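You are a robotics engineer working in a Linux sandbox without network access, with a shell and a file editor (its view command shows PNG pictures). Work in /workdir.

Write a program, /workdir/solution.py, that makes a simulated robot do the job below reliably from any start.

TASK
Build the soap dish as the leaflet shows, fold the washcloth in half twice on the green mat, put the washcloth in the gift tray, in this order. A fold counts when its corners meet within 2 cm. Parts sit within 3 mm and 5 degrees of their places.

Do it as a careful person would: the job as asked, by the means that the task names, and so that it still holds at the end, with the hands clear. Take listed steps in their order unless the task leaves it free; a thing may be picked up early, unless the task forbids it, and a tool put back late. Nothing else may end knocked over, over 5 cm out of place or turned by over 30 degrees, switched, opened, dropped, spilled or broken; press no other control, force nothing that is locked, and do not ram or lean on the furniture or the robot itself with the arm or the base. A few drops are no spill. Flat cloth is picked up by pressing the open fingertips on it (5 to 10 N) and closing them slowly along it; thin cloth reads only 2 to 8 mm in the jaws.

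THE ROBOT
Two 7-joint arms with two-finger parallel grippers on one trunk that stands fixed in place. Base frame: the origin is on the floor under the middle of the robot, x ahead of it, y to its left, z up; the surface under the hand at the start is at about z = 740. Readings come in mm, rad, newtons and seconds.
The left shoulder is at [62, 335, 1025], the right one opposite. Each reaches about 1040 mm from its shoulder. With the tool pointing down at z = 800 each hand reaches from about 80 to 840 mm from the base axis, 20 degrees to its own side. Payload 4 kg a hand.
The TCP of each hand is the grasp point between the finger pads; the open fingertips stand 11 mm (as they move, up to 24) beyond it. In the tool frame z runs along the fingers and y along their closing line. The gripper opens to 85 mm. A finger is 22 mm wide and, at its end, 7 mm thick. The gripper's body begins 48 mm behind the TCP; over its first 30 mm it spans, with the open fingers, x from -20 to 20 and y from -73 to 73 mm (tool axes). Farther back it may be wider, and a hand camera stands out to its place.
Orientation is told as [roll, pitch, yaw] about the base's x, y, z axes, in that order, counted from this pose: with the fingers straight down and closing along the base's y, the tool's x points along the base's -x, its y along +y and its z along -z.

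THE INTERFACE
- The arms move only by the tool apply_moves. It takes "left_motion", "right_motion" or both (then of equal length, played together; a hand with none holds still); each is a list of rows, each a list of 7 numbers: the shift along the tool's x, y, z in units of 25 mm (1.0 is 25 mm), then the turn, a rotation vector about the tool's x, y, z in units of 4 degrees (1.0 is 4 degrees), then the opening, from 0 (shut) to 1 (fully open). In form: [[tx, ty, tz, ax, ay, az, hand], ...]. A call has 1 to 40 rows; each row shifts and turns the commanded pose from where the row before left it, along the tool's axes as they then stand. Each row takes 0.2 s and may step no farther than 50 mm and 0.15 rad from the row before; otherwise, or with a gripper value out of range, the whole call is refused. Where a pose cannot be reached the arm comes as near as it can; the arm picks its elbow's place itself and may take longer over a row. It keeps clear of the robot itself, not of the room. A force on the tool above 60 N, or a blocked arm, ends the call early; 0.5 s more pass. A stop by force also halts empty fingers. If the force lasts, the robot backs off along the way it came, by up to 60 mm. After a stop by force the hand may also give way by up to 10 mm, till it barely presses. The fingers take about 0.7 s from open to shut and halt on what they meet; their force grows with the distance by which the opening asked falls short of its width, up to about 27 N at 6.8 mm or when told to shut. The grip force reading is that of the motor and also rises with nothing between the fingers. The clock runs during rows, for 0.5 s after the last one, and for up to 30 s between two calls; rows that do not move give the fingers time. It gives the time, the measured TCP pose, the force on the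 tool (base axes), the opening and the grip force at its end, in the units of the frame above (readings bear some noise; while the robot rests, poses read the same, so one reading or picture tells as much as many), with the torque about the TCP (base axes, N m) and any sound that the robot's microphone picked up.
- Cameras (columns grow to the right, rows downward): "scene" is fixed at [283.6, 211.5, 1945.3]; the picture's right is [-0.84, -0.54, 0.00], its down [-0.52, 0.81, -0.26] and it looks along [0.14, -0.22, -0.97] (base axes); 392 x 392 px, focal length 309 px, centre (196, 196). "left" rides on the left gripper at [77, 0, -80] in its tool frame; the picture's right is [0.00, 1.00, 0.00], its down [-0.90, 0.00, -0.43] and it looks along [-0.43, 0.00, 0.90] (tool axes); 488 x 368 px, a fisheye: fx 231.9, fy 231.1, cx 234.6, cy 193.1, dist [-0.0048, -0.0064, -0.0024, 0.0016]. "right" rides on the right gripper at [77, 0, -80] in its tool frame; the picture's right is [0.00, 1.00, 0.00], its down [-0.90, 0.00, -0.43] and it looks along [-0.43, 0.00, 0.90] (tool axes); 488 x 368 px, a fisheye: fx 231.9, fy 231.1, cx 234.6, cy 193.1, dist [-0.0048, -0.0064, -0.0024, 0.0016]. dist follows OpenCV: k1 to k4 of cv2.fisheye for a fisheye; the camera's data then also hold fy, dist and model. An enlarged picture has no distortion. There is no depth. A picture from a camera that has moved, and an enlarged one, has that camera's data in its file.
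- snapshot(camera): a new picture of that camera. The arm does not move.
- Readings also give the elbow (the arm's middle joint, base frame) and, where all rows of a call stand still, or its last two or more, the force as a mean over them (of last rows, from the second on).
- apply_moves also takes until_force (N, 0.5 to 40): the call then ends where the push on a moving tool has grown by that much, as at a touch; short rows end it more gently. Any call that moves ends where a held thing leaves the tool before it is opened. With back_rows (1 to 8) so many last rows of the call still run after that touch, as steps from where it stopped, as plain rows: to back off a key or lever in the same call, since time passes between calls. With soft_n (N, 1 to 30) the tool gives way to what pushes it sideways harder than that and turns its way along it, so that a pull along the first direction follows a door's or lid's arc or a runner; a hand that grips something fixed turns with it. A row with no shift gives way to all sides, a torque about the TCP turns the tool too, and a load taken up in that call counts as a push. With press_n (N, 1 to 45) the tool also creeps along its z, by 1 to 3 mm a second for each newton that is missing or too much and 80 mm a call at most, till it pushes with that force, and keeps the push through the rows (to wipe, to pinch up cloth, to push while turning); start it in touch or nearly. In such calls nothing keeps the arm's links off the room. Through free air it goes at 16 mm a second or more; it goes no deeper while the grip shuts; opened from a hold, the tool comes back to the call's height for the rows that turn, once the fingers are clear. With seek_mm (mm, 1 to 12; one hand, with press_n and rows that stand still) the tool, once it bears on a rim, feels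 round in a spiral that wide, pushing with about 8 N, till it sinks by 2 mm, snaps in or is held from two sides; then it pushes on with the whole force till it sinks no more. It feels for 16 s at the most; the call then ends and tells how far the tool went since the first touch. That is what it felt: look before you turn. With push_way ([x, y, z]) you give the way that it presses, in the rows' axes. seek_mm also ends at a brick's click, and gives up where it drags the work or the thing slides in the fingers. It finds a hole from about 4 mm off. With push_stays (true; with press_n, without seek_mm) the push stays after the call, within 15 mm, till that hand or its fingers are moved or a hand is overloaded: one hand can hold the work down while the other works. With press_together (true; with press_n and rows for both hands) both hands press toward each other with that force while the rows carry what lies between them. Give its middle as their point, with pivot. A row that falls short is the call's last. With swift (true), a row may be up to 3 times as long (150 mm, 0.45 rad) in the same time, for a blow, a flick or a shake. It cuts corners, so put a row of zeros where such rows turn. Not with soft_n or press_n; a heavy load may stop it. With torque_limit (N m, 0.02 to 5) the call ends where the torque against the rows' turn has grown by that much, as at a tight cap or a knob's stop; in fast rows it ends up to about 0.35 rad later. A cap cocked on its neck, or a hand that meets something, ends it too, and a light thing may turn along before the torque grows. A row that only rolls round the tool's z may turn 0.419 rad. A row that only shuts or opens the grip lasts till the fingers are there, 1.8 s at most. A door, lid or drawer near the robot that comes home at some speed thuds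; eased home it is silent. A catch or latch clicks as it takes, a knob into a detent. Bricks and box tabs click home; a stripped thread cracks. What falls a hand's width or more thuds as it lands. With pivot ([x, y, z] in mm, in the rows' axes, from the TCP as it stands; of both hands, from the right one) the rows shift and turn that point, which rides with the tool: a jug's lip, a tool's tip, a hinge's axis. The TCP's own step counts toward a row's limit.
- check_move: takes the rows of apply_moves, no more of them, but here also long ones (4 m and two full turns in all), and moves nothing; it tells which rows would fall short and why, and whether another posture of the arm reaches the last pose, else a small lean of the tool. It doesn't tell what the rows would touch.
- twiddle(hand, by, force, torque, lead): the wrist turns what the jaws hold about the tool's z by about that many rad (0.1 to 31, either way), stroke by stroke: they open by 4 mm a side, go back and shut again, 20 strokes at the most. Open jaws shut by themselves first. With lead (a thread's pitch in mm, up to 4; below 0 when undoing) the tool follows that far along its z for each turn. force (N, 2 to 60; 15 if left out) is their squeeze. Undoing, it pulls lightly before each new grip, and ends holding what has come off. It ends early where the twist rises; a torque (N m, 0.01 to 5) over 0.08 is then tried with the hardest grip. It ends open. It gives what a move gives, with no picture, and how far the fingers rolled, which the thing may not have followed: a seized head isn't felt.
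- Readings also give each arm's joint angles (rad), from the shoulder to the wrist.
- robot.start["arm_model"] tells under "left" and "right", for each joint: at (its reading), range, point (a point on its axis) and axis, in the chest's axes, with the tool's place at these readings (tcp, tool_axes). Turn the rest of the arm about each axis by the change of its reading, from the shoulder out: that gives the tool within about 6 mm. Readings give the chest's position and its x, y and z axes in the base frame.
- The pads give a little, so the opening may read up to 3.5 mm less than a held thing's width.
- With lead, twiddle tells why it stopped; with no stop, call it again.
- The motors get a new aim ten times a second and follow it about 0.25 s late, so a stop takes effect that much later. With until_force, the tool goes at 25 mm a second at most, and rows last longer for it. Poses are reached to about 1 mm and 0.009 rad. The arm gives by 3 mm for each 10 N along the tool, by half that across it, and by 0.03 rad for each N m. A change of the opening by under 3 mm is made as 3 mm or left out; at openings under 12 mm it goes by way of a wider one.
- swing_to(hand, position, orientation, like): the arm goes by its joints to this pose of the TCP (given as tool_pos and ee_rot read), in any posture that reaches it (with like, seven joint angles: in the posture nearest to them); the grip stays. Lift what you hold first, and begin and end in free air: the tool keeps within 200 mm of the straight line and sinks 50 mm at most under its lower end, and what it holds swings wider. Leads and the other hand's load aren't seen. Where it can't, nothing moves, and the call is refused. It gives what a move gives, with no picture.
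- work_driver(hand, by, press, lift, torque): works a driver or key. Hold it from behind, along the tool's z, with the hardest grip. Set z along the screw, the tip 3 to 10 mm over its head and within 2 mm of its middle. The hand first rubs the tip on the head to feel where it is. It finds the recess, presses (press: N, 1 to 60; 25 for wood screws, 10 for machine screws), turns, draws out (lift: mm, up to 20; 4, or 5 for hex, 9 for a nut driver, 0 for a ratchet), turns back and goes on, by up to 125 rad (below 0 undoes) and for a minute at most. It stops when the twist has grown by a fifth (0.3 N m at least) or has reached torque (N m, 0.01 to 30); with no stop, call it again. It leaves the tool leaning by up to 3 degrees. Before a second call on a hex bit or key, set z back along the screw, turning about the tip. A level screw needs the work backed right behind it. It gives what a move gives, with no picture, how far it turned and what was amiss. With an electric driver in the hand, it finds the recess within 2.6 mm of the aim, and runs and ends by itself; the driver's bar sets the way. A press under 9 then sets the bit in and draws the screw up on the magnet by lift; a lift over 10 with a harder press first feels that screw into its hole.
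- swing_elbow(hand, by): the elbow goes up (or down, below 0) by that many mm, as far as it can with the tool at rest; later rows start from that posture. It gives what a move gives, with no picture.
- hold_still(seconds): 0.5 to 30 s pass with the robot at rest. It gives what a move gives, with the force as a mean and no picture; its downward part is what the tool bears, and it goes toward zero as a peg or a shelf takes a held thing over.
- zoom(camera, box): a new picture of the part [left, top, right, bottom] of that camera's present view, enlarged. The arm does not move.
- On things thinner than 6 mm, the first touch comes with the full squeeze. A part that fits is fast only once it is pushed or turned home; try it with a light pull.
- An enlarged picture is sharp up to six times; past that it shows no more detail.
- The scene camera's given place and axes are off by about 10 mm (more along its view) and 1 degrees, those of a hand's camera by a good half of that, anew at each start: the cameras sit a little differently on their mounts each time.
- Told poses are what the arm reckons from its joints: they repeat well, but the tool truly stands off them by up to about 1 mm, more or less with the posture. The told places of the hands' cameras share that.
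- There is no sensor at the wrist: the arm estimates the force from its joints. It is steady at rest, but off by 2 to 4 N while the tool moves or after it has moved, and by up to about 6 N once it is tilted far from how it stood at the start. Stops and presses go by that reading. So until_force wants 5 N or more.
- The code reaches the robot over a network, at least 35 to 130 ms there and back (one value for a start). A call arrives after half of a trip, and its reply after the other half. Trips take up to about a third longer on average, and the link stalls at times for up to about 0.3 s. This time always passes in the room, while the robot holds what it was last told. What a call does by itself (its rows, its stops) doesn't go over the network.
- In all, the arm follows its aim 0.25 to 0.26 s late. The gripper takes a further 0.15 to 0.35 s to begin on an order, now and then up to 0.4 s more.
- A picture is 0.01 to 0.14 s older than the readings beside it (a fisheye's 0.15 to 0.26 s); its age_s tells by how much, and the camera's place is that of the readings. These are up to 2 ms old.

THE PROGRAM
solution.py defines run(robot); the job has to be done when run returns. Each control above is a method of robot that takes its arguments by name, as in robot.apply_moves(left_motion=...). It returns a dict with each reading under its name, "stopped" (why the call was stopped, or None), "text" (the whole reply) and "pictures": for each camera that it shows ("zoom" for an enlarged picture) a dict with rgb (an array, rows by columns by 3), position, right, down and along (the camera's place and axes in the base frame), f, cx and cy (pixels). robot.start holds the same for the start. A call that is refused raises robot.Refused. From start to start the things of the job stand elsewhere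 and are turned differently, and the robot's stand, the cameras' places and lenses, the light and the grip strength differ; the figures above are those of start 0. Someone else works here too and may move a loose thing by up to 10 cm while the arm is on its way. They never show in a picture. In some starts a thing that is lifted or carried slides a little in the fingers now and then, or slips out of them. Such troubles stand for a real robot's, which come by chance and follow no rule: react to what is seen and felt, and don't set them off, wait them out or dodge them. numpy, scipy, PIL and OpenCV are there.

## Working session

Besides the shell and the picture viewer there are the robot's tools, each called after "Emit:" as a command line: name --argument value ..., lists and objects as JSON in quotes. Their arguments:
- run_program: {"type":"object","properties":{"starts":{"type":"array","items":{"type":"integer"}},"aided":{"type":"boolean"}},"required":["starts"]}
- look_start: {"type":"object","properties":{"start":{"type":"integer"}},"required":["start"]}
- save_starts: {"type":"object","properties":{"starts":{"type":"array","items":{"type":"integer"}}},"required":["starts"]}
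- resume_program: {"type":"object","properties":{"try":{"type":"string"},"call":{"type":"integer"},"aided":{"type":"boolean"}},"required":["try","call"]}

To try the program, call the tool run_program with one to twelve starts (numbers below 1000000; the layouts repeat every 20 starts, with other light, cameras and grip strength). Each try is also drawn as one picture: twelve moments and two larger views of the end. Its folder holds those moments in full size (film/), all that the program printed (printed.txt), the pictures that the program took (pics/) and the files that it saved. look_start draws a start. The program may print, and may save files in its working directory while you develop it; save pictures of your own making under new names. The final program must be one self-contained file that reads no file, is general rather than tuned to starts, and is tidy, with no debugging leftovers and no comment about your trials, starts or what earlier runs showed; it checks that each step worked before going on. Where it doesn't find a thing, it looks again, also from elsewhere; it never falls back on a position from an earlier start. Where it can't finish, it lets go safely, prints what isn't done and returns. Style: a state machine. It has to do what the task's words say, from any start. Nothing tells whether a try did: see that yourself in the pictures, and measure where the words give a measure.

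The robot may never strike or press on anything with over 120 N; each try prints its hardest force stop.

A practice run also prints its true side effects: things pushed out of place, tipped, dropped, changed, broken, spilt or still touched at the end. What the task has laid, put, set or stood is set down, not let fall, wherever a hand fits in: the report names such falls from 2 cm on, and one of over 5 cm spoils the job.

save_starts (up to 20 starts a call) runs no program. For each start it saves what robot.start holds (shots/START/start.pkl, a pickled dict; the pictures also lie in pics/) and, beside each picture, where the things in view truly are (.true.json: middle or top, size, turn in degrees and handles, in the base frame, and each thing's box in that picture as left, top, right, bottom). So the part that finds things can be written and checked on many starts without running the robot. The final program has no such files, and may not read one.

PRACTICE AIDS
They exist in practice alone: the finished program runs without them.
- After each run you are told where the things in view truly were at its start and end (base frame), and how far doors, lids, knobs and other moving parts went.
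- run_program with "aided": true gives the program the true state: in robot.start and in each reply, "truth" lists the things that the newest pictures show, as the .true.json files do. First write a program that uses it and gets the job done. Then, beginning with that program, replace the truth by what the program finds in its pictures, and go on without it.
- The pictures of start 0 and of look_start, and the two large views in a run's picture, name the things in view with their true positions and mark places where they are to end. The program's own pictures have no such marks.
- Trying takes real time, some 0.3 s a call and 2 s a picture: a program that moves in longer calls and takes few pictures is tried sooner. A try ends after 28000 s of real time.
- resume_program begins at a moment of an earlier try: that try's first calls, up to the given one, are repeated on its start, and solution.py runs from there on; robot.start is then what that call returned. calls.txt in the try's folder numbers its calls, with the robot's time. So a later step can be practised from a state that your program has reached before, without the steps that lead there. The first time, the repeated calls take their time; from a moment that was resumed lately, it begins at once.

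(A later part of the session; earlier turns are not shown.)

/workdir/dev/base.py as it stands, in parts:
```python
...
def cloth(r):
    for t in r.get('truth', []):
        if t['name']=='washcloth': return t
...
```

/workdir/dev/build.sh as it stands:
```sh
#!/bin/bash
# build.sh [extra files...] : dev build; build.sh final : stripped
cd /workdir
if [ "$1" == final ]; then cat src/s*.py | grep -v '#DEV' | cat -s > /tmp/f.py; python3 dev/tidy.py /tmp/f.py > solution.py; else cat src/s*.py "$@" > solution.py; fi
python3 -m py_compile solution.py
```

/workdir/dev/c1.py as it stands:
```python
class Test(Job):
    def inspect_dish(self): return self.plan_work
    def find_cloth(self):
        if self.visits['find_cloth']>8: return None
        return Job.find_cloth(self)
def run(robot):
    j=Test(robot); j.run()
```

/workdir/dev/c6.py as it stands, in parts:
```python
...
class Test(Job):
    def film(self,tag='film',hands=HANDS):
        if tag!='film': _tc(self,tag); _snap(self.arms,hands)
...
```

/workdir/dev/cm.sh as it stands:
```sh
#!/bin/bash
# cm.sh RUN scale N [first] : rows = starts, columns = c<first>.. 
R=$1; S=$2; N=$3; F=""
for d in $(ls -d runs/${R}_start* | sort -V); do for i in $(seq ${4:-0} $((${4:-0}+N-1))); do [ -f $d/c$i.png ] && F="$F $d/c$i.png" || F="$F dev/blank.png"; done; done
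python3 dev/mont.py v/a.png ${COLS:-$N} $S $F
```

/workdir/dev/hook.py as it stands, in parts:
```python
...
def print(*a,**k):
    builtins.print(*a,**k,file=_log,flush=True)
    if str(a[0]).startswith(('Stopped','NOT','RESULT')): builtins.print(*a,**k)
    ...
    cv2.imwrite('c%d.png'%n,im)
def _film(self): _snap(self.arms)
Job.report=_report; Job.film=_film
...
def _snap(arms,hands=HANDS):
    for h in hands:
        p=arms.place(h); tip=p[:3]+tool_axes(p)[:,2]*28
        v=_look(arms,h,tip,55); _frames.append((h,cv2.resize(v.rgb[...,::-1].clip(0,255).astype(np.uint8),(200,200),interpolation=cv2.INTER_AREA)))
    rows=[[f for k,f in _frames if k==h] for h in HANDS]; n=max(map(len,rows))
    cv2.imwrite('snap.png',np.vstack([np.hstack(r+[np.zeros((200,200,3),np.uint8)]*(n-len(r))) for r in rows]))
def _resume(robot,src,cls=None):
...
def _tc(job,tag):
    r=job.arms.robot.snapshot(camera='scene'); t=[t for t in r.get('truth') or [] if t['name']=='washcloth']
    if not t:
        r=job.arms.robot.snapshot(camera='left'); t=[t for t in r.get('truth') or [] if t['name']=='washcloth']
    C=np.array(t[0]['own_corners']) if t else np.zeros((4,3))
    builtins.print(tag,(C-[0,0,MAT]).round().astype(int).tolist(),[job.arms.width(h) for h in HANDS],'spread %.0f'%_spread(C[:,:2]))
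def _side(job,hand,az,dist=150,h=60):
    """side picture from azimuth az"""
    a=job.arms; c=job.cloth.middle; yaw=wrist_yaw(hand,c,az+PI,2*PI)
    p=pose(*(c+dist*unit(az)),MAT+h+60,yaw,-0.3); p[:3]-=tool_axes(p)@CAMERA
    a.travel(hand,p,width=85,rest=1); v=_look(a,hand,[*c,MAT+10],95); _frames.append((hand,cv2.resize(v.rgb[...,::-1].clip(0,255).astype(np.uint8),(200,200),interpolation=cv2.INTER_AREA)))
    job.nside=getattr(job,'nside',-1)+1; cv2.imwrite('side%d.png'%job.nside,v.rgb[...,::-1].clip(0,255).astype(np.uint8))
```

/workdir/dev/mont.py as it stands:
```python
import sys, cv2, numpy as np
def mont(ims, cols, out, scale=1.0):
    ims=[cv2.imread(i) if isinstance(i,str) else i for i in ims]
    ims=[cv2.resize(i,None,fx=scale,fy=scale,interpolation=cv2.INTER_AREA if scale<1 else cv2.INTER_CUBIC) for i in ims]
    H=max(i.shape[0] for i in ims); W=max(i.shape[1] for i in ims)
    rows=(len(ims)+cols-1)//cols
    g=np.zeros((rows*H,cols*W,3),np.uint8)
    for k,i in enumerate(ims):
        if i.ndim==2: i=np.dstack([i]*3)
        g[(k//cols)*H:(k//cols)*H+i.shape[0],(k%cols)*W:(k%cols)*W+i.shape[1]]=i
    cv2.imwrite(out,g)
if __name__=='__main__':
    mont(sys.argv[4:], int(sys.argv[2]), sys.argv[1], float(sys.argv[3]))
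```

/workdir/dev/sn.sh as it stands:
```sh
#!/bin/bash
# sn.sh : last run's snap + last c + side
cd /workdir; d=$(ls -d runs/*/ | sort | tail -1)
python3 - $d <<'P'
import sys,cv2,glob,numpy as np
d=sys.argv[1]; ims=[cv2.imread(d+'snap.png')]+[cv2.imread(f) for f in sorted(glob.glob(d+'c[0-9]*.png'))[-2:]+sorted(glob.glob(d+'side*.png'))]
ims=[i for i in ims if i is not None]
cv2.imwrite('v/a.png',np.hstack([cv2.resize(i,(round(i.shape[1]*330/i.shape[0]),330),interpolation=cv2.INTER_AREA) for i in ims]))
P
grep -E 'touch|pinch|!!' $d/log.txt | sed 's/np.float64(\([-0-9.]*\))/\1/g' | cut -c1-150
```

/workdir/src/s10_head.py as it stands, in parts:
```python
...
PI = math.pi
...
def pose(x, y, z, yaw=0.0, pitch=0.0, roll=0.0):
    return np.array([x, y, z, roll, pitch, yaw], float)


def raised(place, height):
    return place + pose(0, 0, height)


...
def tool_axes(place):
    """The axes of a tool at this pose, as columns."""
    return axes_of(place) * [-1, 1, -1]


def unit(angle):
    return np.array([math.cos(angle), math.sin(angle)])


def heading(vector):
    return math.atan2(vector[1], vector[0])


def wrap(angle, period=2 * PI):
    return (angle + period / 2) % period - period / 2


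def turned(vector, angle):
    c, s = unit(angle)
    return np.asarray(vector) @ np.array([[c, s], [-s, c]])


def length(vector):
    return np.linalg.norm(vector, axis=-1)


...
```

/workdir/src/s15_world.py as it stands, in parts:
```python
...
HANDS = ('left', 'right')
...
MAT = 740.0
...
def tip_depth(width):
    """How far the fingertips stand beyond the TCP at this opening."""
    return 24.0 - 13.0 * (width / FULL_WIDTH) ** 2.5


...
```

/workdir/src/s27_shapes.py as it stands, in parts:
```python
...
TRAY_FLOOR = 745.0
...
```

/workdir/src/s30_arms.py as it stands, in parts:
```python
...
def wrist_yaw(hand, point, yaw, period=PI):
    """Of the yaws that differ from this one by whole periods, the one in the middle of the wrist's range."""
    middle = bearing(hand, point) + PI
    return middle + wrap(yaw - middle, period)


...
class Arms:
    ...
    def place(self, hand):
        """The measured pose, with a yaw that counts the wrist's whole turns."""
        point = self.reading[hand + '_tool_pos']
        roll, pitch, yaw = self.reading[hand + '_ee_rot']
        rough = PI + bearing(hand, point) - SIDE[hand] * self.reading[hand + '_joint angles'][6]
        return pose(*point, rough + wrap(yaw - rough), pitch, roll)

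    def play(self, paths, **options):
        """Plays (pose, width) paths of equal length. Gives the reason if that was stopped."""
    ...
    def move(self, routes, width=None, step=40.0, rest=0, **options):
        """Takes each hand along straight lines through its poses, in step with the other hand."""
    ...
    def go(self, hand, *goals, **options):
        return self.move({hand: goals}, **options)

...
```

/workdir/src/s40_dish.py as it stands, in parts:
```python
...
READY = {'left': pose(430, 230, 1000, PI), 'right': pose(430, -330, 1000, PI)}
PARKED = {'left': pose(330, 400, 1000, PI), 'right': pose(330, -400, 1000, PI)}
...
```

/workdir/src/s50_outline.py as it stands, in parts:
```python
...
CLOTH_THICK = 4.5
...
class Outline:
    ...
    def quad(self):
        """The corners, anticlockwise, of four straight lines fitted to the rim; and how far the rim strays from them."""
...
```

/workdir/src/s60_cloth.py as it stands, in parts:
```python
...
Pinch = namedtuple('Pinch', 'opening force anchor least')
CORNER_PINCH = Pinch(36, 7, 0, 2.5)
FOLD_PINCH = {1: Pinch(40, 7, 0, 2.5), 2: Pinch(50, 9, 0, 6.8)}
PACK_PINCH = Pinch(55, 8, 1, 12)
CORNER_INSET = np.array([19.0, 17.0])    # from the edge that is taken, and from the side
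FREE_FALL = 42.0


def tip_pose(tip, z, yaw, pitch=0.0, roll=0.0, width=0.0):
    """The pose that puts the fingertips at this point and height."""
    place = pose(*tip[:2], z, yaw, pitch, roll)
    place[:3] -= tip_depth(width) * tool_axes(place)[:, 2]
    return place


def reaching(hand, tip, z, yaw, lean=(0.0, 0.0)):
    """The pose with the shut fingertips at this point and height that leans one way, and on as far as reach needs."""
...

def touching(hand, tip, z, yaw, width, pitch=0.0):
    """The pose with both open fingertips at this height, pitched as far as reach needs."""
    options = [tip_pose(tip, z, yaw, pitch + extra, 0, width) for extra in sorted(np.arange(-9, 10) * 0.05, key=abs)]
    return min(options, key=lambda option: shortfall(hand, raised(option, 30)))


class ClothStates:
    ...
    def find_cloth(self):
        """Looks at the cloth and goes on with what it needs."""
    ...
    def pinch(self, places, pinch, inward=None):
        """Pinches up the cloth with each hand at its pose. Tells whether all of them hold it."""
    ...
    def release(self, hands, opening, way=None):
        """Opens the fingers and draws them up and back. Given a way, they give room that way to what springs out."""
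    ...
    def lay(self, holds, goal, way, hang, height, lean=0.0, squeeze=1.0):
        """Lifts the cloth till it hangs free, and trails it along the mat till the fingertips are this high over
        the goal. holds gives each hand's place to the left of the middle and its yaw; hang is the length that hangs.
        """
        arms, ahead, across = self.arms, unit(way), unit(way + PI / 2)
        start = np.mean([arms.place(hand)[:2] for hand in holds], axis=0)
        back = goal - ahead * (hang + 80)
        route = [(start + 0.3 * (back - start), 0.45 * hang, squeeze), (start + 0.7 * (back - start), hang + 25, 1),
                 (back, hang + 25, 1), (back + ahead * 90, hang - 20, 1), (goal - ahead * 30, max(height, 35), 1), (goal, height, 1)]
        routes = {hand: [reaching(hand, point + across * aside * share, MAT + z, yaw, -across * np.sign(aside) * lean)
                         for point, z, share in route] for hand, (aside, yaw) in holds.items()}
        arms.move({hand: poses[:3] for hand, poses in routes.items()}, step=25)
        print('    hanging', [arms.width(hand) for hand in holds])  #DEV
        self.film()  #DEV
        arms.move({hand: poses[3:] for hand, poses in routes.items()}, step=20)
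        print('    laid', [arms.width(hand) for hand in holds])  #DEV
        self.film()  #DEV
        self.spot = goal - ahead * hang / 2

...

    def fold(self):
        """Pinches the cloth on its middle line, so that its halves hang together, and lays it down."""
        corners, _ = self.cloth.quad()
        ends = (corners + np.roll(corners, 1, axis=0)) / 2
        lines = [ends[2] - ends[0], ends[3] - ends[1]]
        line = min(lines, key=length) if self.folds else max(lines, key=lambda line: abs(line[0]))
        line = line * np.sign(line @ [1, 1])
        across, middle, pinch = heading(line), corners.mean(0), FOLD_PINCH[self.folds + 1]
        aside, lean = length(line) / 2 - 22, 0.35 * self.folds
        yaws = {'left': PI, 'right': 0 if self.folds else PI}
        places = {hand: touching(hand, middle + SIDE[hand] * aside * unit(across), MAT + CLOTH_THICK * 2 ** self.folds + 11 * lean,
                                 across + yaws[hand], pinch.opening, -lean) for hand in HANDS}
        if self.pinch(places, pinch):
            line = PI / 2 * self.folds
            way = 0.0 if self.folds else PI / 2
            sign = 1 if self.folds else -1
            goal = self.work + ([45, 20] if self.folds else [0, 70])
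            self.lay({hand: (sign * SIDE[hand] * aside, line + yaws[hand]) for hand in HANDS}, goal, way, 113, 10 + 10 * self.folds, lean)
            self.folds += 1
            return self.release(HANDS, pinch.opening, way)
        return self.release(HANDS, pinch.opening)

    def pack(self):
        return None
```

View /workdir/v/a.png

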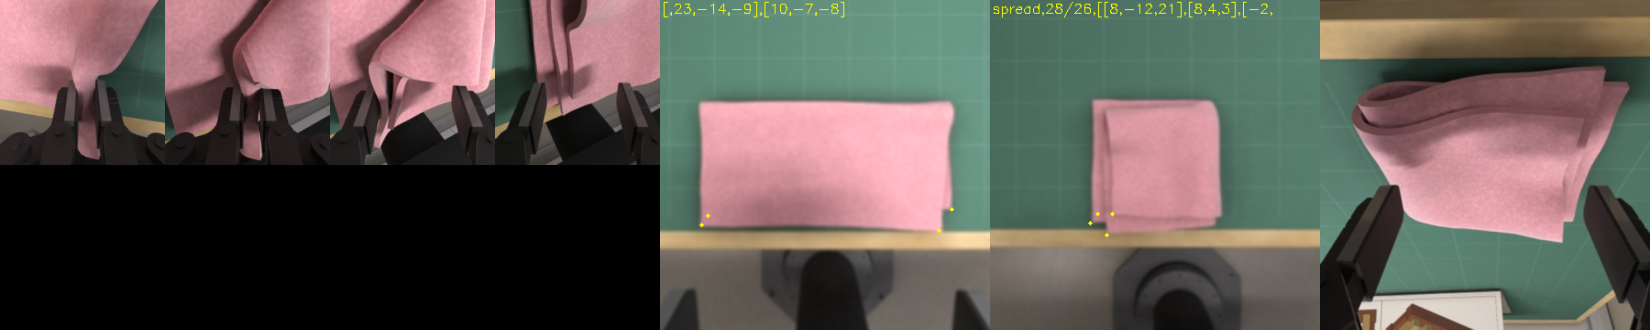

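```bash
cd /workdir
python3 - <<'E'
p='src/s60_cloth.py'; s=open(p).read()
s=s.replace("""FOLD_PINCH = {1: Pinch(40, 7, 0, 2.5), 2: Pinch(50, 9, 0, 6.8)}
""","")
s=s.replace("""FREE_FALL = 42.0
""","""FREE_FALL = 42.0

# A fold takes one end of the cloth and carries it the given way over to the other end. The inner finger lands
# depth from the end and the hand leans to put the outer one on the mat; it lets go short of the other end.
# Each hand's lane lies that far from the left side (below zero: from the right) and drifts to the left.
Fold = namedtuple('Fold', 'way pinch depth lean short lanes')
FOLDS = [Fold(0.0, Pinch(39, 8, 1, 2.5), 36, 0.1, 42, {'left': (17, -13), 'right': (-17, -7)}),
         Fold(-PI / 2, Pinch(52, 8, 1, 6.5), 46, 0.2, 52, {'left': (42, 0)})]
""")
s=s.replace('''def touching(''','''def opened(place, width, anchor=None):
    """The pose that keeps the fingertips at their depth when they open; and, given a way, the hind finger in its place."""
    _, closing, along = tool_axes(place).T
    shift = (tip_depth(0) - tip_depth(width)) * along
    if anchor is not None:
        shift = shift + closing * math.copysign(width / 2, closing[:2] @ unit(anchor))
    return place + pose(*shift)


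def touching(''')
i=s.index("    def fold(self):"); j=s.index("    def pack(self):")
s=s[:i]+'''    def fold(self):
        """Takes one end of the cloth, carries it over in an arc and sets it down on the other end."""
        arms, fold, (corners, _) = self.arms, FOLDS[self.folds], self.cloth.quad()
        first = np.argmin(turned(corners, -fold.way) @ [1, 1])
        back_right, front_right, front_left, back_left = np.roll(corners, -first, axis=0)
        way = heading(front_right + front_left - back_right - back_left)
        ahead, left, thick = unit(way), unit(way + PI / 2), CLOTH_THICK * 2 ** self.folds
        places, arcs = {}, {}
        for hand, (inset, drift) in fold.lanes.items():
            start, end = (back_left, front_left) if inset > 0 else (back_right, front_right)
            start, end = start - inset * left + fold.depth * ahead, end + (drift - inset) * left - fold.short * ahead
            yaw = wrist_yaw(hand, start, way + PI / 2)
            places[hand] = opened(reaching(hand, start - ahead * fold.pinch.opening / 2, MAT + thick / 2, yaw, ahead * fold.lean),
                                  fold.pinch.opening)
            arcs[hand] = [reaching(hand, start + (end - start) * (1 - math.cos(angle)) / 2,
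                                   MAT + 2 * thick + 16 * (1 - angle / PI) + 0.36 * length(end - start) * math.sin(angle),
                                   yaw, ahead * fold.lean) for angle in np.linspace(0, PI, 11)[1:]]
        if not self.pinch(places, fold.pinch, dict.fromkeys(places, way)):
            return self.release(places, fold.pinch.opening)
        self.film('pinched', places)  #DEV
        arms.move(arcs, step=20, rest=1)
        self.film('down', places)  #DEV
        widths = np.r_[np.linspace(12, 72, 11), 72, 72]
        arms.play({hand: [(opened(arc[-1], width, way), width) for width in widths] for hand, arc in arcs.items()})
        self.film('open', places)  #DEV
        arms.move({hand: [raised(arms.place(hand), 100)] for hand in arcs}, step=25)
        self.folds += 1
        self.spot = (corners.mean(0) + (front_left + front_right) / 2) / 2
        return self.find_cloth

'''+s[j:]
s=s.replace("        self.film()  #DEV\n","")
open(p,'w').write(s)
p='dev/hook.py'; s=open(p).read()
s=s.replace("def _film(self): _snap(self.arms)","def _film(self,tag='',hands=HANDS): _tc(self,tag); _snap(self.arms,hands)")
s=s.replace("    builtins.print(tag,(C-","    print('   ',tag,(C-")
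open(p,'w').write(s)
E
dev/build.sh dev/hook.py dev/c1.py
```

```text
(no output)
```

Emit:
run_program --starts '[0,1,2,4,5,10]' --aided true

```text
start 0: the program ran to its end; ended at 133 s after 81 calls; force stops 0; side effects: none; picture: runs/030_start0/film.png
truly, at the start (base frame, mm): soap dish frame middle [432.0, -258.0, 748.0], turned -102.0 degrees; wooden slat middle [583.0, -214.0, 754.0], turned -177.0 degrees; wooden slat middle [585.0, -252.0, 754.0], turned -177.0 degrees; wooden slat middle [587.0, -290.0, 754.0], turned -177.0 degrees; wooden slat middle [589.0, -328.0, 754.0], turned -177.0 degrees; wooden slat middle [591.0, -366.0, 754.0], turned -177.0 degrees; wooden slat middle [592.0, -404.0, 754.0], turned -177.0 degrees; violet soap bar middle [681.0, -305.0, 757.0], turned -87.0 degrees; washcloth middle [547.0, 248.0, 758.0], its own corners [[599.0, 202.0, 743.0], [500.0, 245.0, 743.0], [451.0, 346.0, 752.0], [683.0, 275.0, 745.0]], 44% lying open; green mat top [734.0, -80.0, 740.0], turned 90.0 degrees; gift tray top [634.0, -307.0, 745.0], turned -87.0 degrees; gift tray middle [634.0, -307.0, 752.0], turned -87.0 degrees; wing nut middle [661.0, -650.0, 758.0], turned -180.0 degrees
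truly, at the end (base frame, mm): soap dish frame middle [432.0, -258.0, 748.0], turned -102.0 degrees; wooden slat middle [583.0, -214.0, 754.0], turned -177.0 degrees; wooden slat middle [585.0, -252.0, 754.0], turned -177.0 degrees; wooden slat middle [587.0, -290.0, 754.0], turned -177.0 degrees; wooden slat middle [589.0, -328.0, 754.0], turned -177.0 degrees; wooden slat middle [591.0, -366.0, 754.0], turned -177.0 degrees; wooden slat middle [592.0, -404.0, 754.0], turned -177.0 degrees; violet soap bar middle [681.0, -305.0, 757.0], turned -87.0 degrees; washcloth middle [579.0, -41.0, 752.0], its own corners [[635.0, -106.0, 748.0], [640.0, -103.0, 754.0], [638.0, -96.0, 766.0], [645.0, -100.0, 743.0]], 28% lying open; green mat top [734.0, -80.0, 740.0], turned 90.0 degrees; gift tray top [634.0, -307.0, 745.0], turned -87.0 degrees; gift tray middle [634.0, -307.0, 752.0], turned -87.0 degrees
NOT done: build the soap dish
NOT done: fold the washcloth twice
NOT done: put the washcloth in the tray

start 1: the program ran to its end; ended at 137 s after 81 calls; force stops 0; side effects: none; picture: runs/030_start1/film.png
truly, at the start (base frame, mm): soap dish frame middle [333.0, -227.0, 748.0], turned -94.0 degrees; wooden slat middle [530.0, -197.0, 754.0], turned 168.0 degrees; wooden slat middle [522.0, -235.0, 754.0], turned 168.0 degrees; wooden slat middle [515.0, -272.0, 754.0], turned 168.0 degrees; wooden slat middle [507.0, -309.0, 754.0], turned 168.0 degrees; wooden slat middle [500.0, -346.0, 754.0], turned 168.0 degrees; wooden slat middle [492.0, -384.0, 754.0], turned 168.0 degrees; violet soap bar middle [602.0, -309.0, 757.0], turned -102.0 degrees; washcloth middle [467.0, 223.0, 758.0], its own corners [[523.0, 183.0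, 743.0], [420.0, 212.0, 743.0], [359.0, 307.0, 748.0], [596.0, 271.0, 744.0]], 44% lying open; green mat top [634.0, -80.0, 740.0], turned 90.0 degrees; gift tray top [556.0, -300.0, 745.0], turned -102.0 degrees; gift tray middle [556.0, -300.0, 752.0], turned -102.0 degrees; leaflet middle [845.0, -6.0, 873.0], turned -86.0 degrees; wing nut middle [561.0, -650.0, 758.0], turned -180.0 degrees; short wall middle [709.0, -650.0, 773.0], turned -180.0 degrees
truly, at the end (base frame, mm): soap dish frame middle [333.0, -227.0, 748.0], turned -94.0 degrees; wooden slat middle [530.0, -197.0, 754.0], turned 168.0 degrees; wooden slat middle [522.0, -235.0, 754.0], turned 168.0 degrees; wooden slat middle [515.0, -272.0, 754.0], turned 168.0 degrees; wooden slat middle [507.0, -309.0, 754.0], turned 168.0 degrees; wooden slat middle [500.0, -346.0, 754.0], turned 168.0 degrees; wooden slat middle [492.0, -384.0, 754.0], turned 168.0 degrees; violet soap bar middle [602.0, -309.0, 757.0], turned -102.0 degrees; washcloth middle [551.0, -34.0, 752.0], its own corners [[613.0, -99.0, 748.0], [614.0, -96.0, 755.0], [614.0, -81.0, 775.0], [620.0, -86.0, 746.0]], 27% lying open; green mat top [634.0, -80.0, 740.0], turned 90.0 degrees; gift tray top [556.0, -300.0, 745.0], turned -102.0 degrees; gift tray middle [556.0, -300.0, 752.0], turned -102.0 degrees; leaflet middle [845.0, -6.0, 873.0], turned -86.0 degrees; wing nut middle [561.0, -650.0, 758.0], turned -180.0 degrees
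NOT done: build the soap dish
NOT done: fold the washcloth twice
NOT done: put the washcloth in the tray

start 2: the program ran to its end; ended at 132 s after 81 calls; force stops 0; side effects: none; picture: runs/030_start2/film.png
truly, at the start (base frame, mm): soap dish frame middle [411.0, -317.0, 748.0], turned -86.0 degrees; wooden slat middle [729.0, -369.0, 754.0], turned 88.0 degrees; wooden slat middle [691.0, -368.0, 754.0], turned 88.0 degrees; wooden slat middle [653.0, -366.0, 754.0], turned 88.0 degrees; wooden slat middle [615.0, -365.0, 754.0], turned 88.0 degrees; wooden slat middle [577.0, -364.0, 754.0], turned 88.0 degrees; wooden slat middle [539.0, -363.0, 754.0], turned 88.0 degrees; violet soap bar middle [631.0, -459.0, 757.0], turned 178.0 degrees; washcloth middle [625.0, 111.0, 760.0], its own corners [[663.0, 51.0, 743.0], [581.0, 118.0, 743.0], [564.0, 231.0, 749.0], [749.0, 118.0, 745.0]], 41% lying open; green mat top [734.0, -180.0, 740.0], turned 90.0 degrees; gift tray top [632.0, -412.0, 745.0], turned 178.0 degrees; gift tray middle [632.0, -412.0, 752.0], turned 178.0 degrees; wing nut middle [661.0, -750.0, 758.0], turned -180.0 degrees
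truly, at the end (base frame, mm): soap dish frame middle [411.0, -317.0, 748.0], turned -86.0 degrees; wooden slat middle [729.0, -369.0, 754.0], turned 88.0 degrees; wooden slat middle [691.0, -368.0, 754.0], turned 88.0 degrees; wooden slat middle [653.0, -366.0, 754.0], turned 88.0 degrees; wooden slat middle [615.0, -365.0, 754.0], turned 88.0 degrees; wooden slat middle [577.0, -364.0, 754.0], turned 88.0 degrees; wooden slat middle [539.0, -363.0, 754.0], turned 88.0 degrees; violet soap bar middle [631.0, -459.0, 757.0], turned 178.0 degrees; washcloth middle [582.0, -41.0, 752.0], its own corners [[640.0, -103.0, 748.0], [646.0, -102.0, 754.0], [648.0, -93.0, 767.0], [653.0, -95.0, 744.0]], 27% lying open; green mat top [734.0, -180.0, 740.0], turned 90.0 degrees; gift tray top [632.0, -412.0, 745.0], turned 178.0 degrees; gift tray middle [632.0, -412.0, 752.0], turned 178.0 degrees
NOT done: build the soap dish
NOT done: fold the washcloth twice
NOT done: put the washcloth in the tray

start 4: the program ran to its end; ended at 132 s after 81 calls; force stops 0; side effects: none; picture: runs/030_start4/film.png
truly, at the start (base frame, mm): soap dish frame middle [507.0, -84.0, 748.0], turned -89.0 degrees; wooden slat middle [628.0, -110.0, 754.0], turned -180.0 degrees; wooden slat middle [628.0, -148.0, 754.0], turned -180.0 degrees; wooden slat middle [628.0, -186.0, 754.0], turned -180.0 degrees; wooden slat middle [628.0, -224.0, 754.0], turned -180.0 degrees; wooden slat middle [628.0, -262.0, 754.0], turned -180.0 degrees; wooden slat middle [628.0, -300.0, 754.0], turned -180.0 degrees; violet soap bar middle [721.0, -205.0, 757.0], turned -90.0 degrees; washcloth middle [626.0, 342.0, 759.0], its own corners [[645.0, 274.0, 743.0],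 [563.0, 369.0, 744.0], [589.0, 466.0, 743.0], [735.0, 295.0, 744.0]], 37% lying open; green mat top [784.0, 20.0, 740.0], turned 90.0 degrees; gift tray top [674.0, -205.0, 745.0], turned -90.0 degrees; gift tray middle [674.0, -205.0, 752.0], turned -90.0 degrees
truly, at the end (base frame, mm): soap dish frame middle [507.0, -84.0, 748.0], turned -89.0 degrees; wooden slat middle [628.0, -110.0, 754.0], turned -180.0 degrees; wooden slat middle [628.0, -148.0, 754.0], turned -180.0 degrees; wooden slat middle [628.0, -186.0, 754.0], turned -180.0 degrees; wooden slat middle [628.0, -224.0, 754.0], turned -180.0 degrees; wooden slat middle [628.0, -262.0, 754.0], turned -180.0 degrees; wooden slat middle [628.0, -300.0, 754.0], turned -180.0 degrees; violet soap bar middle [721.0, -205.0, 757.0], turned -90.0 degrees; washcloth middle [642.0, 105.0, 752.0], its own corners [[703.0, 40.0, 747.0], [707.0, 44.0, 753.0], [704.0, 56.0, 767.0], [714.0, 53.0, 744.0]], 27% lying open; green mat top [784.0, 20.0, 740.0], turned 90.0 degrees; gift tray top [674.0, -205.0, 745.0], turned -90.0 degrees; gift tray middle [674.0, -205.0, 752.0], turned -90.0 degrees; leaflet middle [965.0, 3.0, 873.0], turned -93.0 degrees
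NOT done: build the soap dish
NOT done: fold the washcloth twice
NOT done: put the washcloth in the tray

start 5: the program ran to its end; ended at 136 s after 81 calls; force stops 0; side effects: none; picture: runs/030_start5/film.png
truly, at the start (base frame, mm): soap dish frame middle [434.0, -139.0, 748.0], turned -86.0 degrees; wooden slat middle [681.0, -356.0, 754.0], turned -11.0 degrees; wooden slat middle [688.0, -318.0, 754.0], turned -11.0 degrees; wooden slat middle [695.0, -281.0, 754.0], turned -11.0 degrees; wooden slat middle [702.0, -243.0, 754.0], turned -11.0 degrees; wooden slat middle [709.0, -206.0, 754.0], turned -11.0 degrees; wooden slat middle [716.0, -169.0, 754.0], turned -11.0 degrees; violet soap bar middle [607.0, -245.0, 757.0], turned 79.0 degrees; washcloth middle [510.0, 292.0, 759.0], its own corners [[559.0, 237.0, 743.0], [463.0, 286.0, 743.0], [425.0, 389.0, 750.0], [633.0, 325.0, 745.0]], 43% lying open; green mat top [734.0, -30.0, 740.0], turned 90.0 degrees; gift tray top [654.0, -254.0, 745.0], turned 79.0 degrees; gift tray middle [654.0, -254.0, 752.0], turned 79.0 degrees
truly, at the end (base frame, mm): soap dish frame middle [434.0, -139.0, 748.0], turned -86.0 degrees; wooden slat middle [681.0, -356.0, 754.0], turned -11.0 degrees; wooden slat middle [688.0, -318.0, 754.0], turned -11.0 degrees; wooden slat middle [695.0, -281.0, 754.0], turned -11.0 degrees; wooden slat middle [702.0, -243.0, 754.0], turned -11.0 degrees; wooden slat middle [709.0, -206.0, 754.0], turned -11.0 degrees; wooden slat middle [716.0, -169.0, 754.0], turned -11.0 degrees; violet soap bar middle [607.0, -245.0, 757.0], turned 79.0 degrees; washcloth middle [578.0, 50.0, 752.0], its own corners [[635.0, -16.0, 748.0], [636.0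, -17.0, 754.0], [638.0, -6.0, 767.0], [645.0, -7.0, 743.0]], 26% lying open; green mat top [734.0, -30.0, 740.0], turned 90.0 degrees; gift tray top [654.0, -254.0, 745.0], turned 79.0 degrees; gift tray middle [654.0, -254.0, 752.0], turned 79.0 degrees
NOT done: build the soap dish
NOT done: fold the washcloth twice
NOT done: put the washcloth in the tray

start 10: the program ran to its end; ended at 134 s after 81 calls; force stops 0; side effects: none; picture: runs/030_start10/film.png
truly, at the start (base frame, mm): soap dish frame middle [537.0, -375.0, 748.0], turned -96.0 degrees; wooden slat middle [673.0, -272.0, 754.0], turned -175.0 degrees; wooden slat middle [676.0, -309.0, 754.0], turned -175.0 degrees; wooden slat middle [680.0, -347.0, 754.0], turned -175.0 degrees; wooden slat middle [683.0, -385.0, 754.0], turned -175.0 degrees; wooden slat middle [686.0, -423.0, 754.0], turned -175.0 degrees; wooden slat middle [689.0, -461.0, 754.0], turned -175.0 degrees; violet soap bar middle [774.0, -358.0, 757.0], turned -85.0 degrees; washcloth middle [702.0, 209.0, 760.0], its own corners [[723.0, 136.0, 743.0], [650.0, 234.0, 743.0], [668.0, 335.0, 743.0], [809.0, 149.0, 744.0]], 40% lying open; green mat top [834.0, -130.0, 740.0], turned 90.0 degrees; gift tray top [727.0, -362.0, 745.0], turned -85.0 degrees; gift tray middle [727.0, -362.0, 752.0], turned -85.0 degrees
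truly, at the end (base frame, mm): soap dish frame middle [537.0, -375.0, 748.0], turned -96.0 degrees; wooden slat middle [673.0, -272.0, 754.0], turned -175.0 degrees; wooden slat middle [676.0, -309.0, 754.0], turned -175.0 degrees; wooden slat middle [680.0, -347.0, 754.0], turned -175.0 degrees; wooden slat middle [683.0, -385.0, 754.0], turned -175.0 degrees; wooden slat middle [686.0, -423.0, 754.0], turned -175.0 degrees; wooden slat middle [689.0, -461.0, 754.0], turned -175.0 degrees; violet soap bar middle [774.0, -358.0, 757.0], turned -85.0 degrees; washcloth middle [684.0, -46.0, 752.0], its own corners [[739.0, -111.0, 749.0], [747.0, -112.0, 752.0], [744.0, -97.0, 767.0], [754.0, -103.0, 744.0]], 28% lying open; green mat top [834.0, -130.0, 740.0], turned 90.0 degrees; gift tray top [727.0, -362.0, 745.0], turned -85.0 degrees; gift tray middle [727.0, -362.0, 752.0], turned -85.0 degrees
NOT done: build the soap dish
NOT done: fold the washcloth twice
NOT done: put the washcloth in the tray
```

```bash
cd /workdir; cat > dev/fl.sh <<'E'
#!/bin/bash
# fl.sh RUN regex : chosen lines of all starts
for d in $(ls -d runs/$1_start* | sort -V); do echo -n "${d#*_start}: "; sed -n '/^plan_work/,$p' $d/log.txt | grep -E "$2" | grep -v '^NOT\|^Done' | sed 's/np.float64(\([-0-9.]*\))/\1/g; s/hand out of reach, approached as far as the arm can//; s/TRUE open/T/' | tr -s ' ' | tr -d ',' | cut -c1-120 | tr '\n' '|'; echo; done
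E
chmod +x dev/fl.sh; dev/fl.sh 030 'TRUE|lifted|!!|Stopped'; dev/cm.sh 030 0.6 4 2
```

```text
0:  T 0.44 sides [108 113 243 111]| T 0.56 sides [127 139 262 120]| lifted [4.3 4.3]| T 1.0 sides [264 267 266 261]| lifted [4.3 3.3]| T 0.53 [-11 -6 5] [ -3 -15 18]| lifted [7.3]| T 0.28 spread 24/12 [[-4 -5 8] [0 -2 14] [-2 5 26] [6 1 3]]|
1:  T 0.44 sides [107 113 240 114]| T 0.57 sides [139 143 262 93]| lifted [4.4 4.4]| T 1.0 sides [265 261 259 266]| lifted [4.4 4.4]| T 0.51 [ -7 -13 0] [ -7 -17 20]| lifted [7.5]| T 0.27 spread 32/18 [[-2 -8 8] [-1 -6 15] [-1 10 35] [5 4 6]]|
2:  T 0.41 sides [106 114 217 109]| T 0.56 sides [109 154 260 118]| lifted [4.0 4.0]| T 1.0 sides [265 265 263 264]| lifted [4.4 2.8]| T 0.52 [-13 -7 4] [ -3 -14 18]| lifted [6.8]| T 0.27 spread 24/15 [[-7 -5 8] [-1 -4 14] [1 5 27] [6 3 4]]|
4:  T 0.37 sides [125 100 225 92]| T 0.44 sides [142 131 241 85]| lifted [4.0 4.4]| T 1.0 sides [267 266 259 266]| lifted [4.4 4.8]| !! right : row 4 (row 4: joint 4 at its end (1 is at the shoulder); short by 9.0 mm and 0.0 rad)| T 0.52 [-13 -11 2] [ -2 -18 19]| lifted [7.2]| T 0.27 spread 26/17 [[-4 -8 7] [0 -4 13] [-3 8 27] [7 5 4]]|
5:  T 0.43 sides [108 110 218 115]| T 0.58 sides [123 151 261 122]| lifted [6.1 6.5]| T 0.99 sides [265 262 262 266]| lifted [6.1 3.0]| T 0.52 [-10 -9 5] [ -6 -14 17]| lifted [6.8]| T 0.26 spread 25/13 [[-4 -4 8] [-2 -6 14] [0 6 27] [6 4 3]]|
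10:  T 0.4 sides [122 103 233 87]| T 0.44 sides [145 112 238 81]| lifted [4.5 4.5]| T 1.0 sides [267 267 264 263]| lifted [4.5 3.5]| T 0.53 [-15 -8 4] [ 0 -16 17]| lifted [7.3]| T 0.28 spread 26/17 [[-7 -5 9] [1 -6 12] [-2 9 27] [8 3 4]]|
```

View /workdir/v/a.png

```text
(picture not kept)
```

```bash
cd /workdir
dev/fl.sh 030 'pinched|down|open \[' | head -3 | cut -c1-700; python3 dev/mont.py v/a.png 1 1.0 runs/030_start0/snap.png runs/030_start1/snap.png
```

```text
0:  pinched [[410 -101 46] [410 153 25] [645 160 3] [644 -108 3]] [4.3 3.3] spread 351| down [[601 -108 28] [606 143 9] [640 161 3] [643 -108 3]] [4.3 3.3] spread 272| open [[633 -113 9] [635 145 23] [640 161 3] [644 -107 3]] [72.3 72.3] spread 274| pinched [[633 -113 8] [632 110 58] [635 130 26] [644 -107 3]] [7.3 85.1] spread 243| down [[634 -112 9] [633 -69 53] [635 -50 26] [644 -106 3]] [7.3 85.1] spread 62| open [[635 -106 9] [639 -102 17] [637 -94 31] [645 -100 3]] [72.9 85.1] spread 12|
1:  pinched [[388 -109 24] [372 154 25] [604 172 3] [621 -89 6]] [4.4 4.4] spread 354| down [[577 -101 9] [563 154 10] [598 175 3] [620 -89 6]] [4.4 4.4] spread 277| open [[613 -101 10] [589 156 26] [599 173 3] [621 -88 7]] [72.0 72.8] spread 274| pinched [[614 -101 7] [593 122 59] [601 139 30] [621 -88 7]] [7.5 85.3] spread 240| down [[614 -100 12] [605 -59 54] [613 -38 25] [621 -88 8]] [7.5 85.3] spread 62| open [[613 -99 8] [613 -95 18] [611 -77 39] [620 -86 7]] [72.3 85.3] spread 22|
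2:  pinched [[418 -111 45] [409 148 25] [642 161 3] [652 -104 4]] [4.4 2.8] spread 352| down [[610 -108 29] [601 145 11] [636 163 3] [654 -104 4]] [4.4 2.8] spread 272| open [[640 -110 8] [631 147 22] [636 162 3] [653 -103 4]] [72.4 72.4] spread 272| pinched [[640 -110 8] [631 113 57] [637 127 26] [654 -103 4]] [6.8 85.2] spread 237| down [[641 -110 10] [638 -65 54] [646 -51 24] [654 -103 4]] [6.8 85.2] spread 59| open [[640 -103 9] [645 -101 17] [645 -89 33] [653 -95 4]] [72.4 85.2] spread 15|
```

View /workdir/v/a.png

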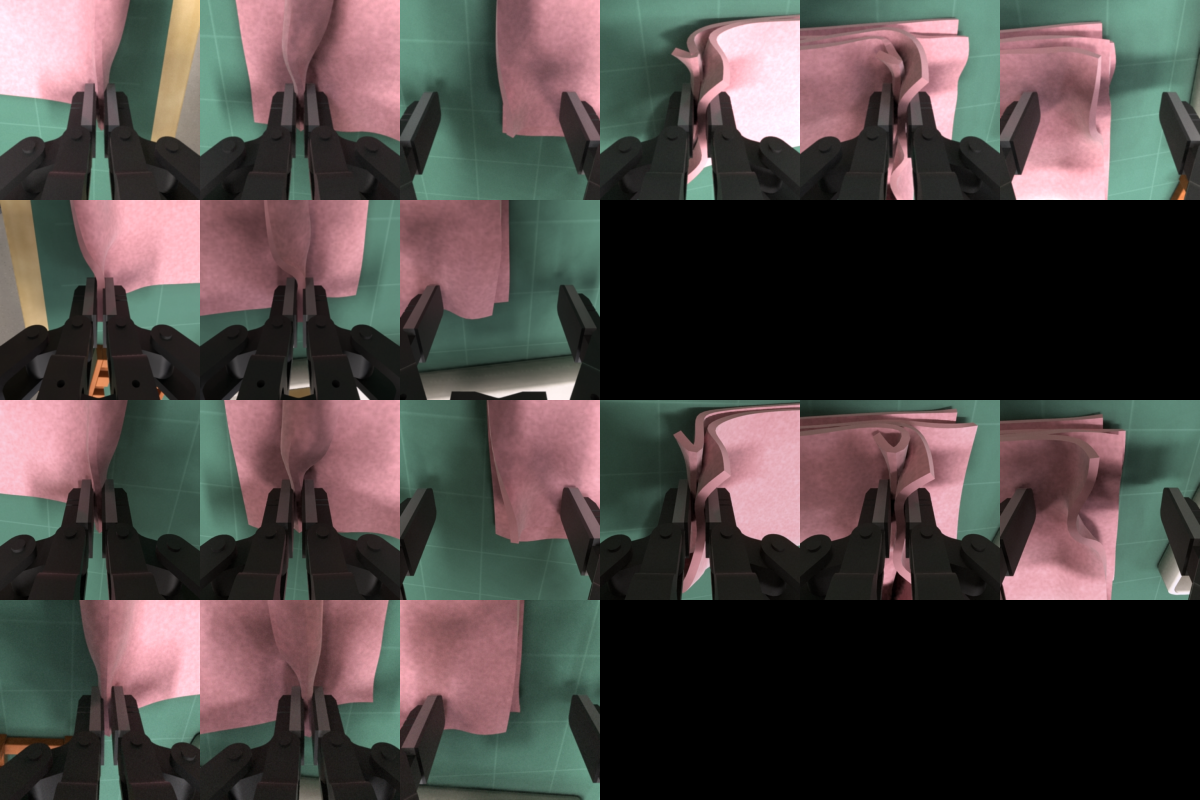

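```bash
cd /workdir; tail -4 runs/030_start2/calls.txt; cat > dev/c7.py <<'E'
P=dict(mode='corner',q=34,opening=85,force=6,drop=22)
class Test(Job):
    def pack(self):
        arms=self.arms; h='right'; H=[h]; corners,_=self.cloth.quad(); mid=corners.mean(0)
        tipc=corners[np.argmax(corners@[1,-1])]; diag=heading(tipc-mid); size=length(tipc-mid)
        pinch=Pinch(P['opening'],P['force'],0,6); m=P['mode']
        if m=='corner': way=diag; spot=tipc-unit(way)*P['q']; close=way+PI/2; z=MAT+2; hang=2*size-P['q']
        if m=='centre': way=diag+PI; spot=2*mid-tipc-unit(way)*P['q']; close=way+PI/2; z=MAT+2; hang=2*size-P['q']
        if m=='middle': way=diag+P['dir']; spot=mid; close=way; z=MAT+18; hang=45
        yaw=wrist_yaw(h,spot,close+PI/2)
        place=touching(h,spot,z,yaw,pinch.opening)
        self.film('before',H); self.pinch({h:place},pinch); self.film('pinched',H)
        turn=wrap(self.tray[5]-(diag-PI/4),PI/2); way2=way+turn; yaw+=turn; ahead=unit(way2)
        goal=self.tray[:2]+turned(spot-mid,turn)
        up=hang+45
        R=lambda p,z: reaching(h,p,z,yaw)
        if m=='middle':
            arms.go(h,raised(arms.place(h),up),R(goal,MAT+up+30),step=20); self.film('hang',H)
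            arms.go(h,R(goal,TRAY_FLOOR+P['drop']),step=10); self.film('down',H)
        else:
            p=arms.place(h); back=goal-ahead*(hang+15)
            arms.go(h,p+pose(*-unit(way)*0.3*hang,0.55*hang),p+pose(*-unit(way)*0.6*hang,up-25),R(back,MAT+up+15),step=20); self.film('hang',H)
            arms.go(h,R(back,TRAY_FLOOR+hang+5),R(back+ahead*60,TRAY_FLOOR+hang-30),R(goal-ahead*12,TRAY_FLOOR+45),R(goal,TRAY_FLOOR+P['drop']),step=15); self.film('down',H)
        p=arms.place(h); arms.play({h:[(p,w) for w in np.r_[np.linspace(20,85,8),85,85]]}); self.film('open',H)
        arms.go(h,raised(p,120),step=20); self.spot=self.tray[:2]
E
cat > dev/r.py <<'E'
def run(robot):
    j=_resume(robot,'030_start2',Test); j.folds=2; j.spot=j.work+[60,-60]
    j.tray=pose(632,-412,MAT,math.radians(178))
    j.find_cloth(); j.arms.move({'left':[PARKED['left']],'right':[READY['right']]})
    j.pack(); j.find_cloth(); _tc(j,'end'); _side(j,'right',-PI/2,130)
    builtins.print(''.join(l for l in open('log.txt') if 'spread' in l and 'TRUE' not in l))
E
dev/build.sh dev/hook.py dev/c7.py dev/r.py
```

```text
78 128.0 s zoom
79 129.4 s apply_moves
80 131.4 s apply_moves
81 131.5 s zoom
```

Emit:
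resume_program --try "030_start2" --call 79 --aided true

```text
start 2: the program ran to its end; ended at 174 s after 31 calls; force stops 0; side effects: face cloth is still touched; picture: runs/031_start2/film.png
truly, at the start (base frame, mm): soap dish frame middle [411.0, -317.0, 748.0], turned -86.0 degrees; wooden slat middle [729.0, -369.0, 754.0], turned 88.0 degrees; wooden slat middle [691.0, -368.0, 754.0], turned 88.0 degrees; wooden slat middle [653.0, -366.0, 754.0], turned 88.0 degrees; wooden slat middle [615.0, -365.0, 754.0], turned 88.0 degrees; wooden slat middle [577.0, -364.0, 754.0], turned 88.0 degrees; wooden slat middle [539.0, -363.0, 754.0], turned 88.0 degrees; violet soap bar middle [631.0, -459.0, 757.0], turned 178.0 degrees; washcloth middle [625.0, 111.0, 760.0], its own corners [[663.0, 51.0, 743.0], [581.0, 118.0, 743.0], [564.0, 231.0, 749.0], [749.0, 118.0, 745.0]], 41% lying open; green mat top [734.0, -180.0, 740.0], turned 90.0 degrees; gift tray top [632.0, -412.0, 745.0], turned 178.0 degrees; gift tray middle [632.0, -412.0, 752.0], turned 178.0 degrees; wing nut middle [661.0, -750.0, 758.0], turned -180.0 degrees
truly, at the end (base frame, mm): soap dish frame middle [411.0, -317.0, 748.0], turned -86.0 degrees; wooden slat middle [729.0, -369.0, 754.0], turned 88.0 degrees; wooden slat middle [705.0, -368.0, 751.0], turned 88.0 degrees; wooden slat middle [653.0, -366.0, 754.0], turned 88.0 degrees; wooden slat middle [615.0, -365.0, 754.0], turned 88.0 degrees; wooden slat middle [577.0, -364.0, 754.0], turned 88.0 degrees; wooden slat middle [539.0, -363.0, 754.0], turned 88.0 degrees; violet soap bar middle [631.0, -459.0, 757.0], turned 178.0 degrees; washcloth middle [641.0, -407.0, 780.0], its own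 corners [[693.0, -471.0, 776.0], [701.0, -467.0, 776.0], [704.0, -460.0, 787.0], [698.0, -467.0, 766.0]], 23% lying open; green mat top [734.0, -180.0, 740.0], turned 90.0 degrees; gift tray top [632.0, -412.0, 745.0], turned 178.0 degrees; gift tray middle [632.0, -412.0, 752.0], turned 178.0 degrees; wing nut middle [661.0, -750.0, 758.0], turned -180.0 degrees; short wall middle [809.0, -750.0, 773.0], turned -180.0 degrees; wing nut middle [661.0, -800.0, 758.0], turned -180.0 degrees; short wall middle [809.0, -800.0, 773.0], turned -180.0 degrees
    before [[640, -103, 8], [646, -102, 14], [648, -93, 27], [653, -95, 4]] [84.8, 85.2] spread 15
    pinched [[642, -98, 45], [642, -100, 58], [642, -92, 71], [651, -94, 35]] [84.8, 11.2] spread 11
    hang [[573, -354, 230], [573, -357, 244], [573, -349, 257], [583, -352, 221]] [84.8, 11.2] spread 11
    down [[692, -475, 51], [691, -478, 64], [692, -470, 78], [702, -472, 42]] [84.8, 11.2] spread 13
    open [[697, -471, 59], [704, -467, 67], [705, -461, 79], [700, -469, 34]] [84.8, 85.2] spread 13
    end [[697, -471, 59], [704, -467, 67], [705, -461, 79], [700, -469, 34]] [84.8, 85.2] spread 13
```

```bash
cd /workdir; dev/sn.sh
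```

```text
    touch [(4.9, [0.4, -0.7, 3.2])]
    pinch [(17.1, 5.8, 11.6)]
    pinched [[642, -98, 45], [642, -100, 58], [642, -92, 71], [651, -94, 35]] [84.8, 11.2] spread 11
```

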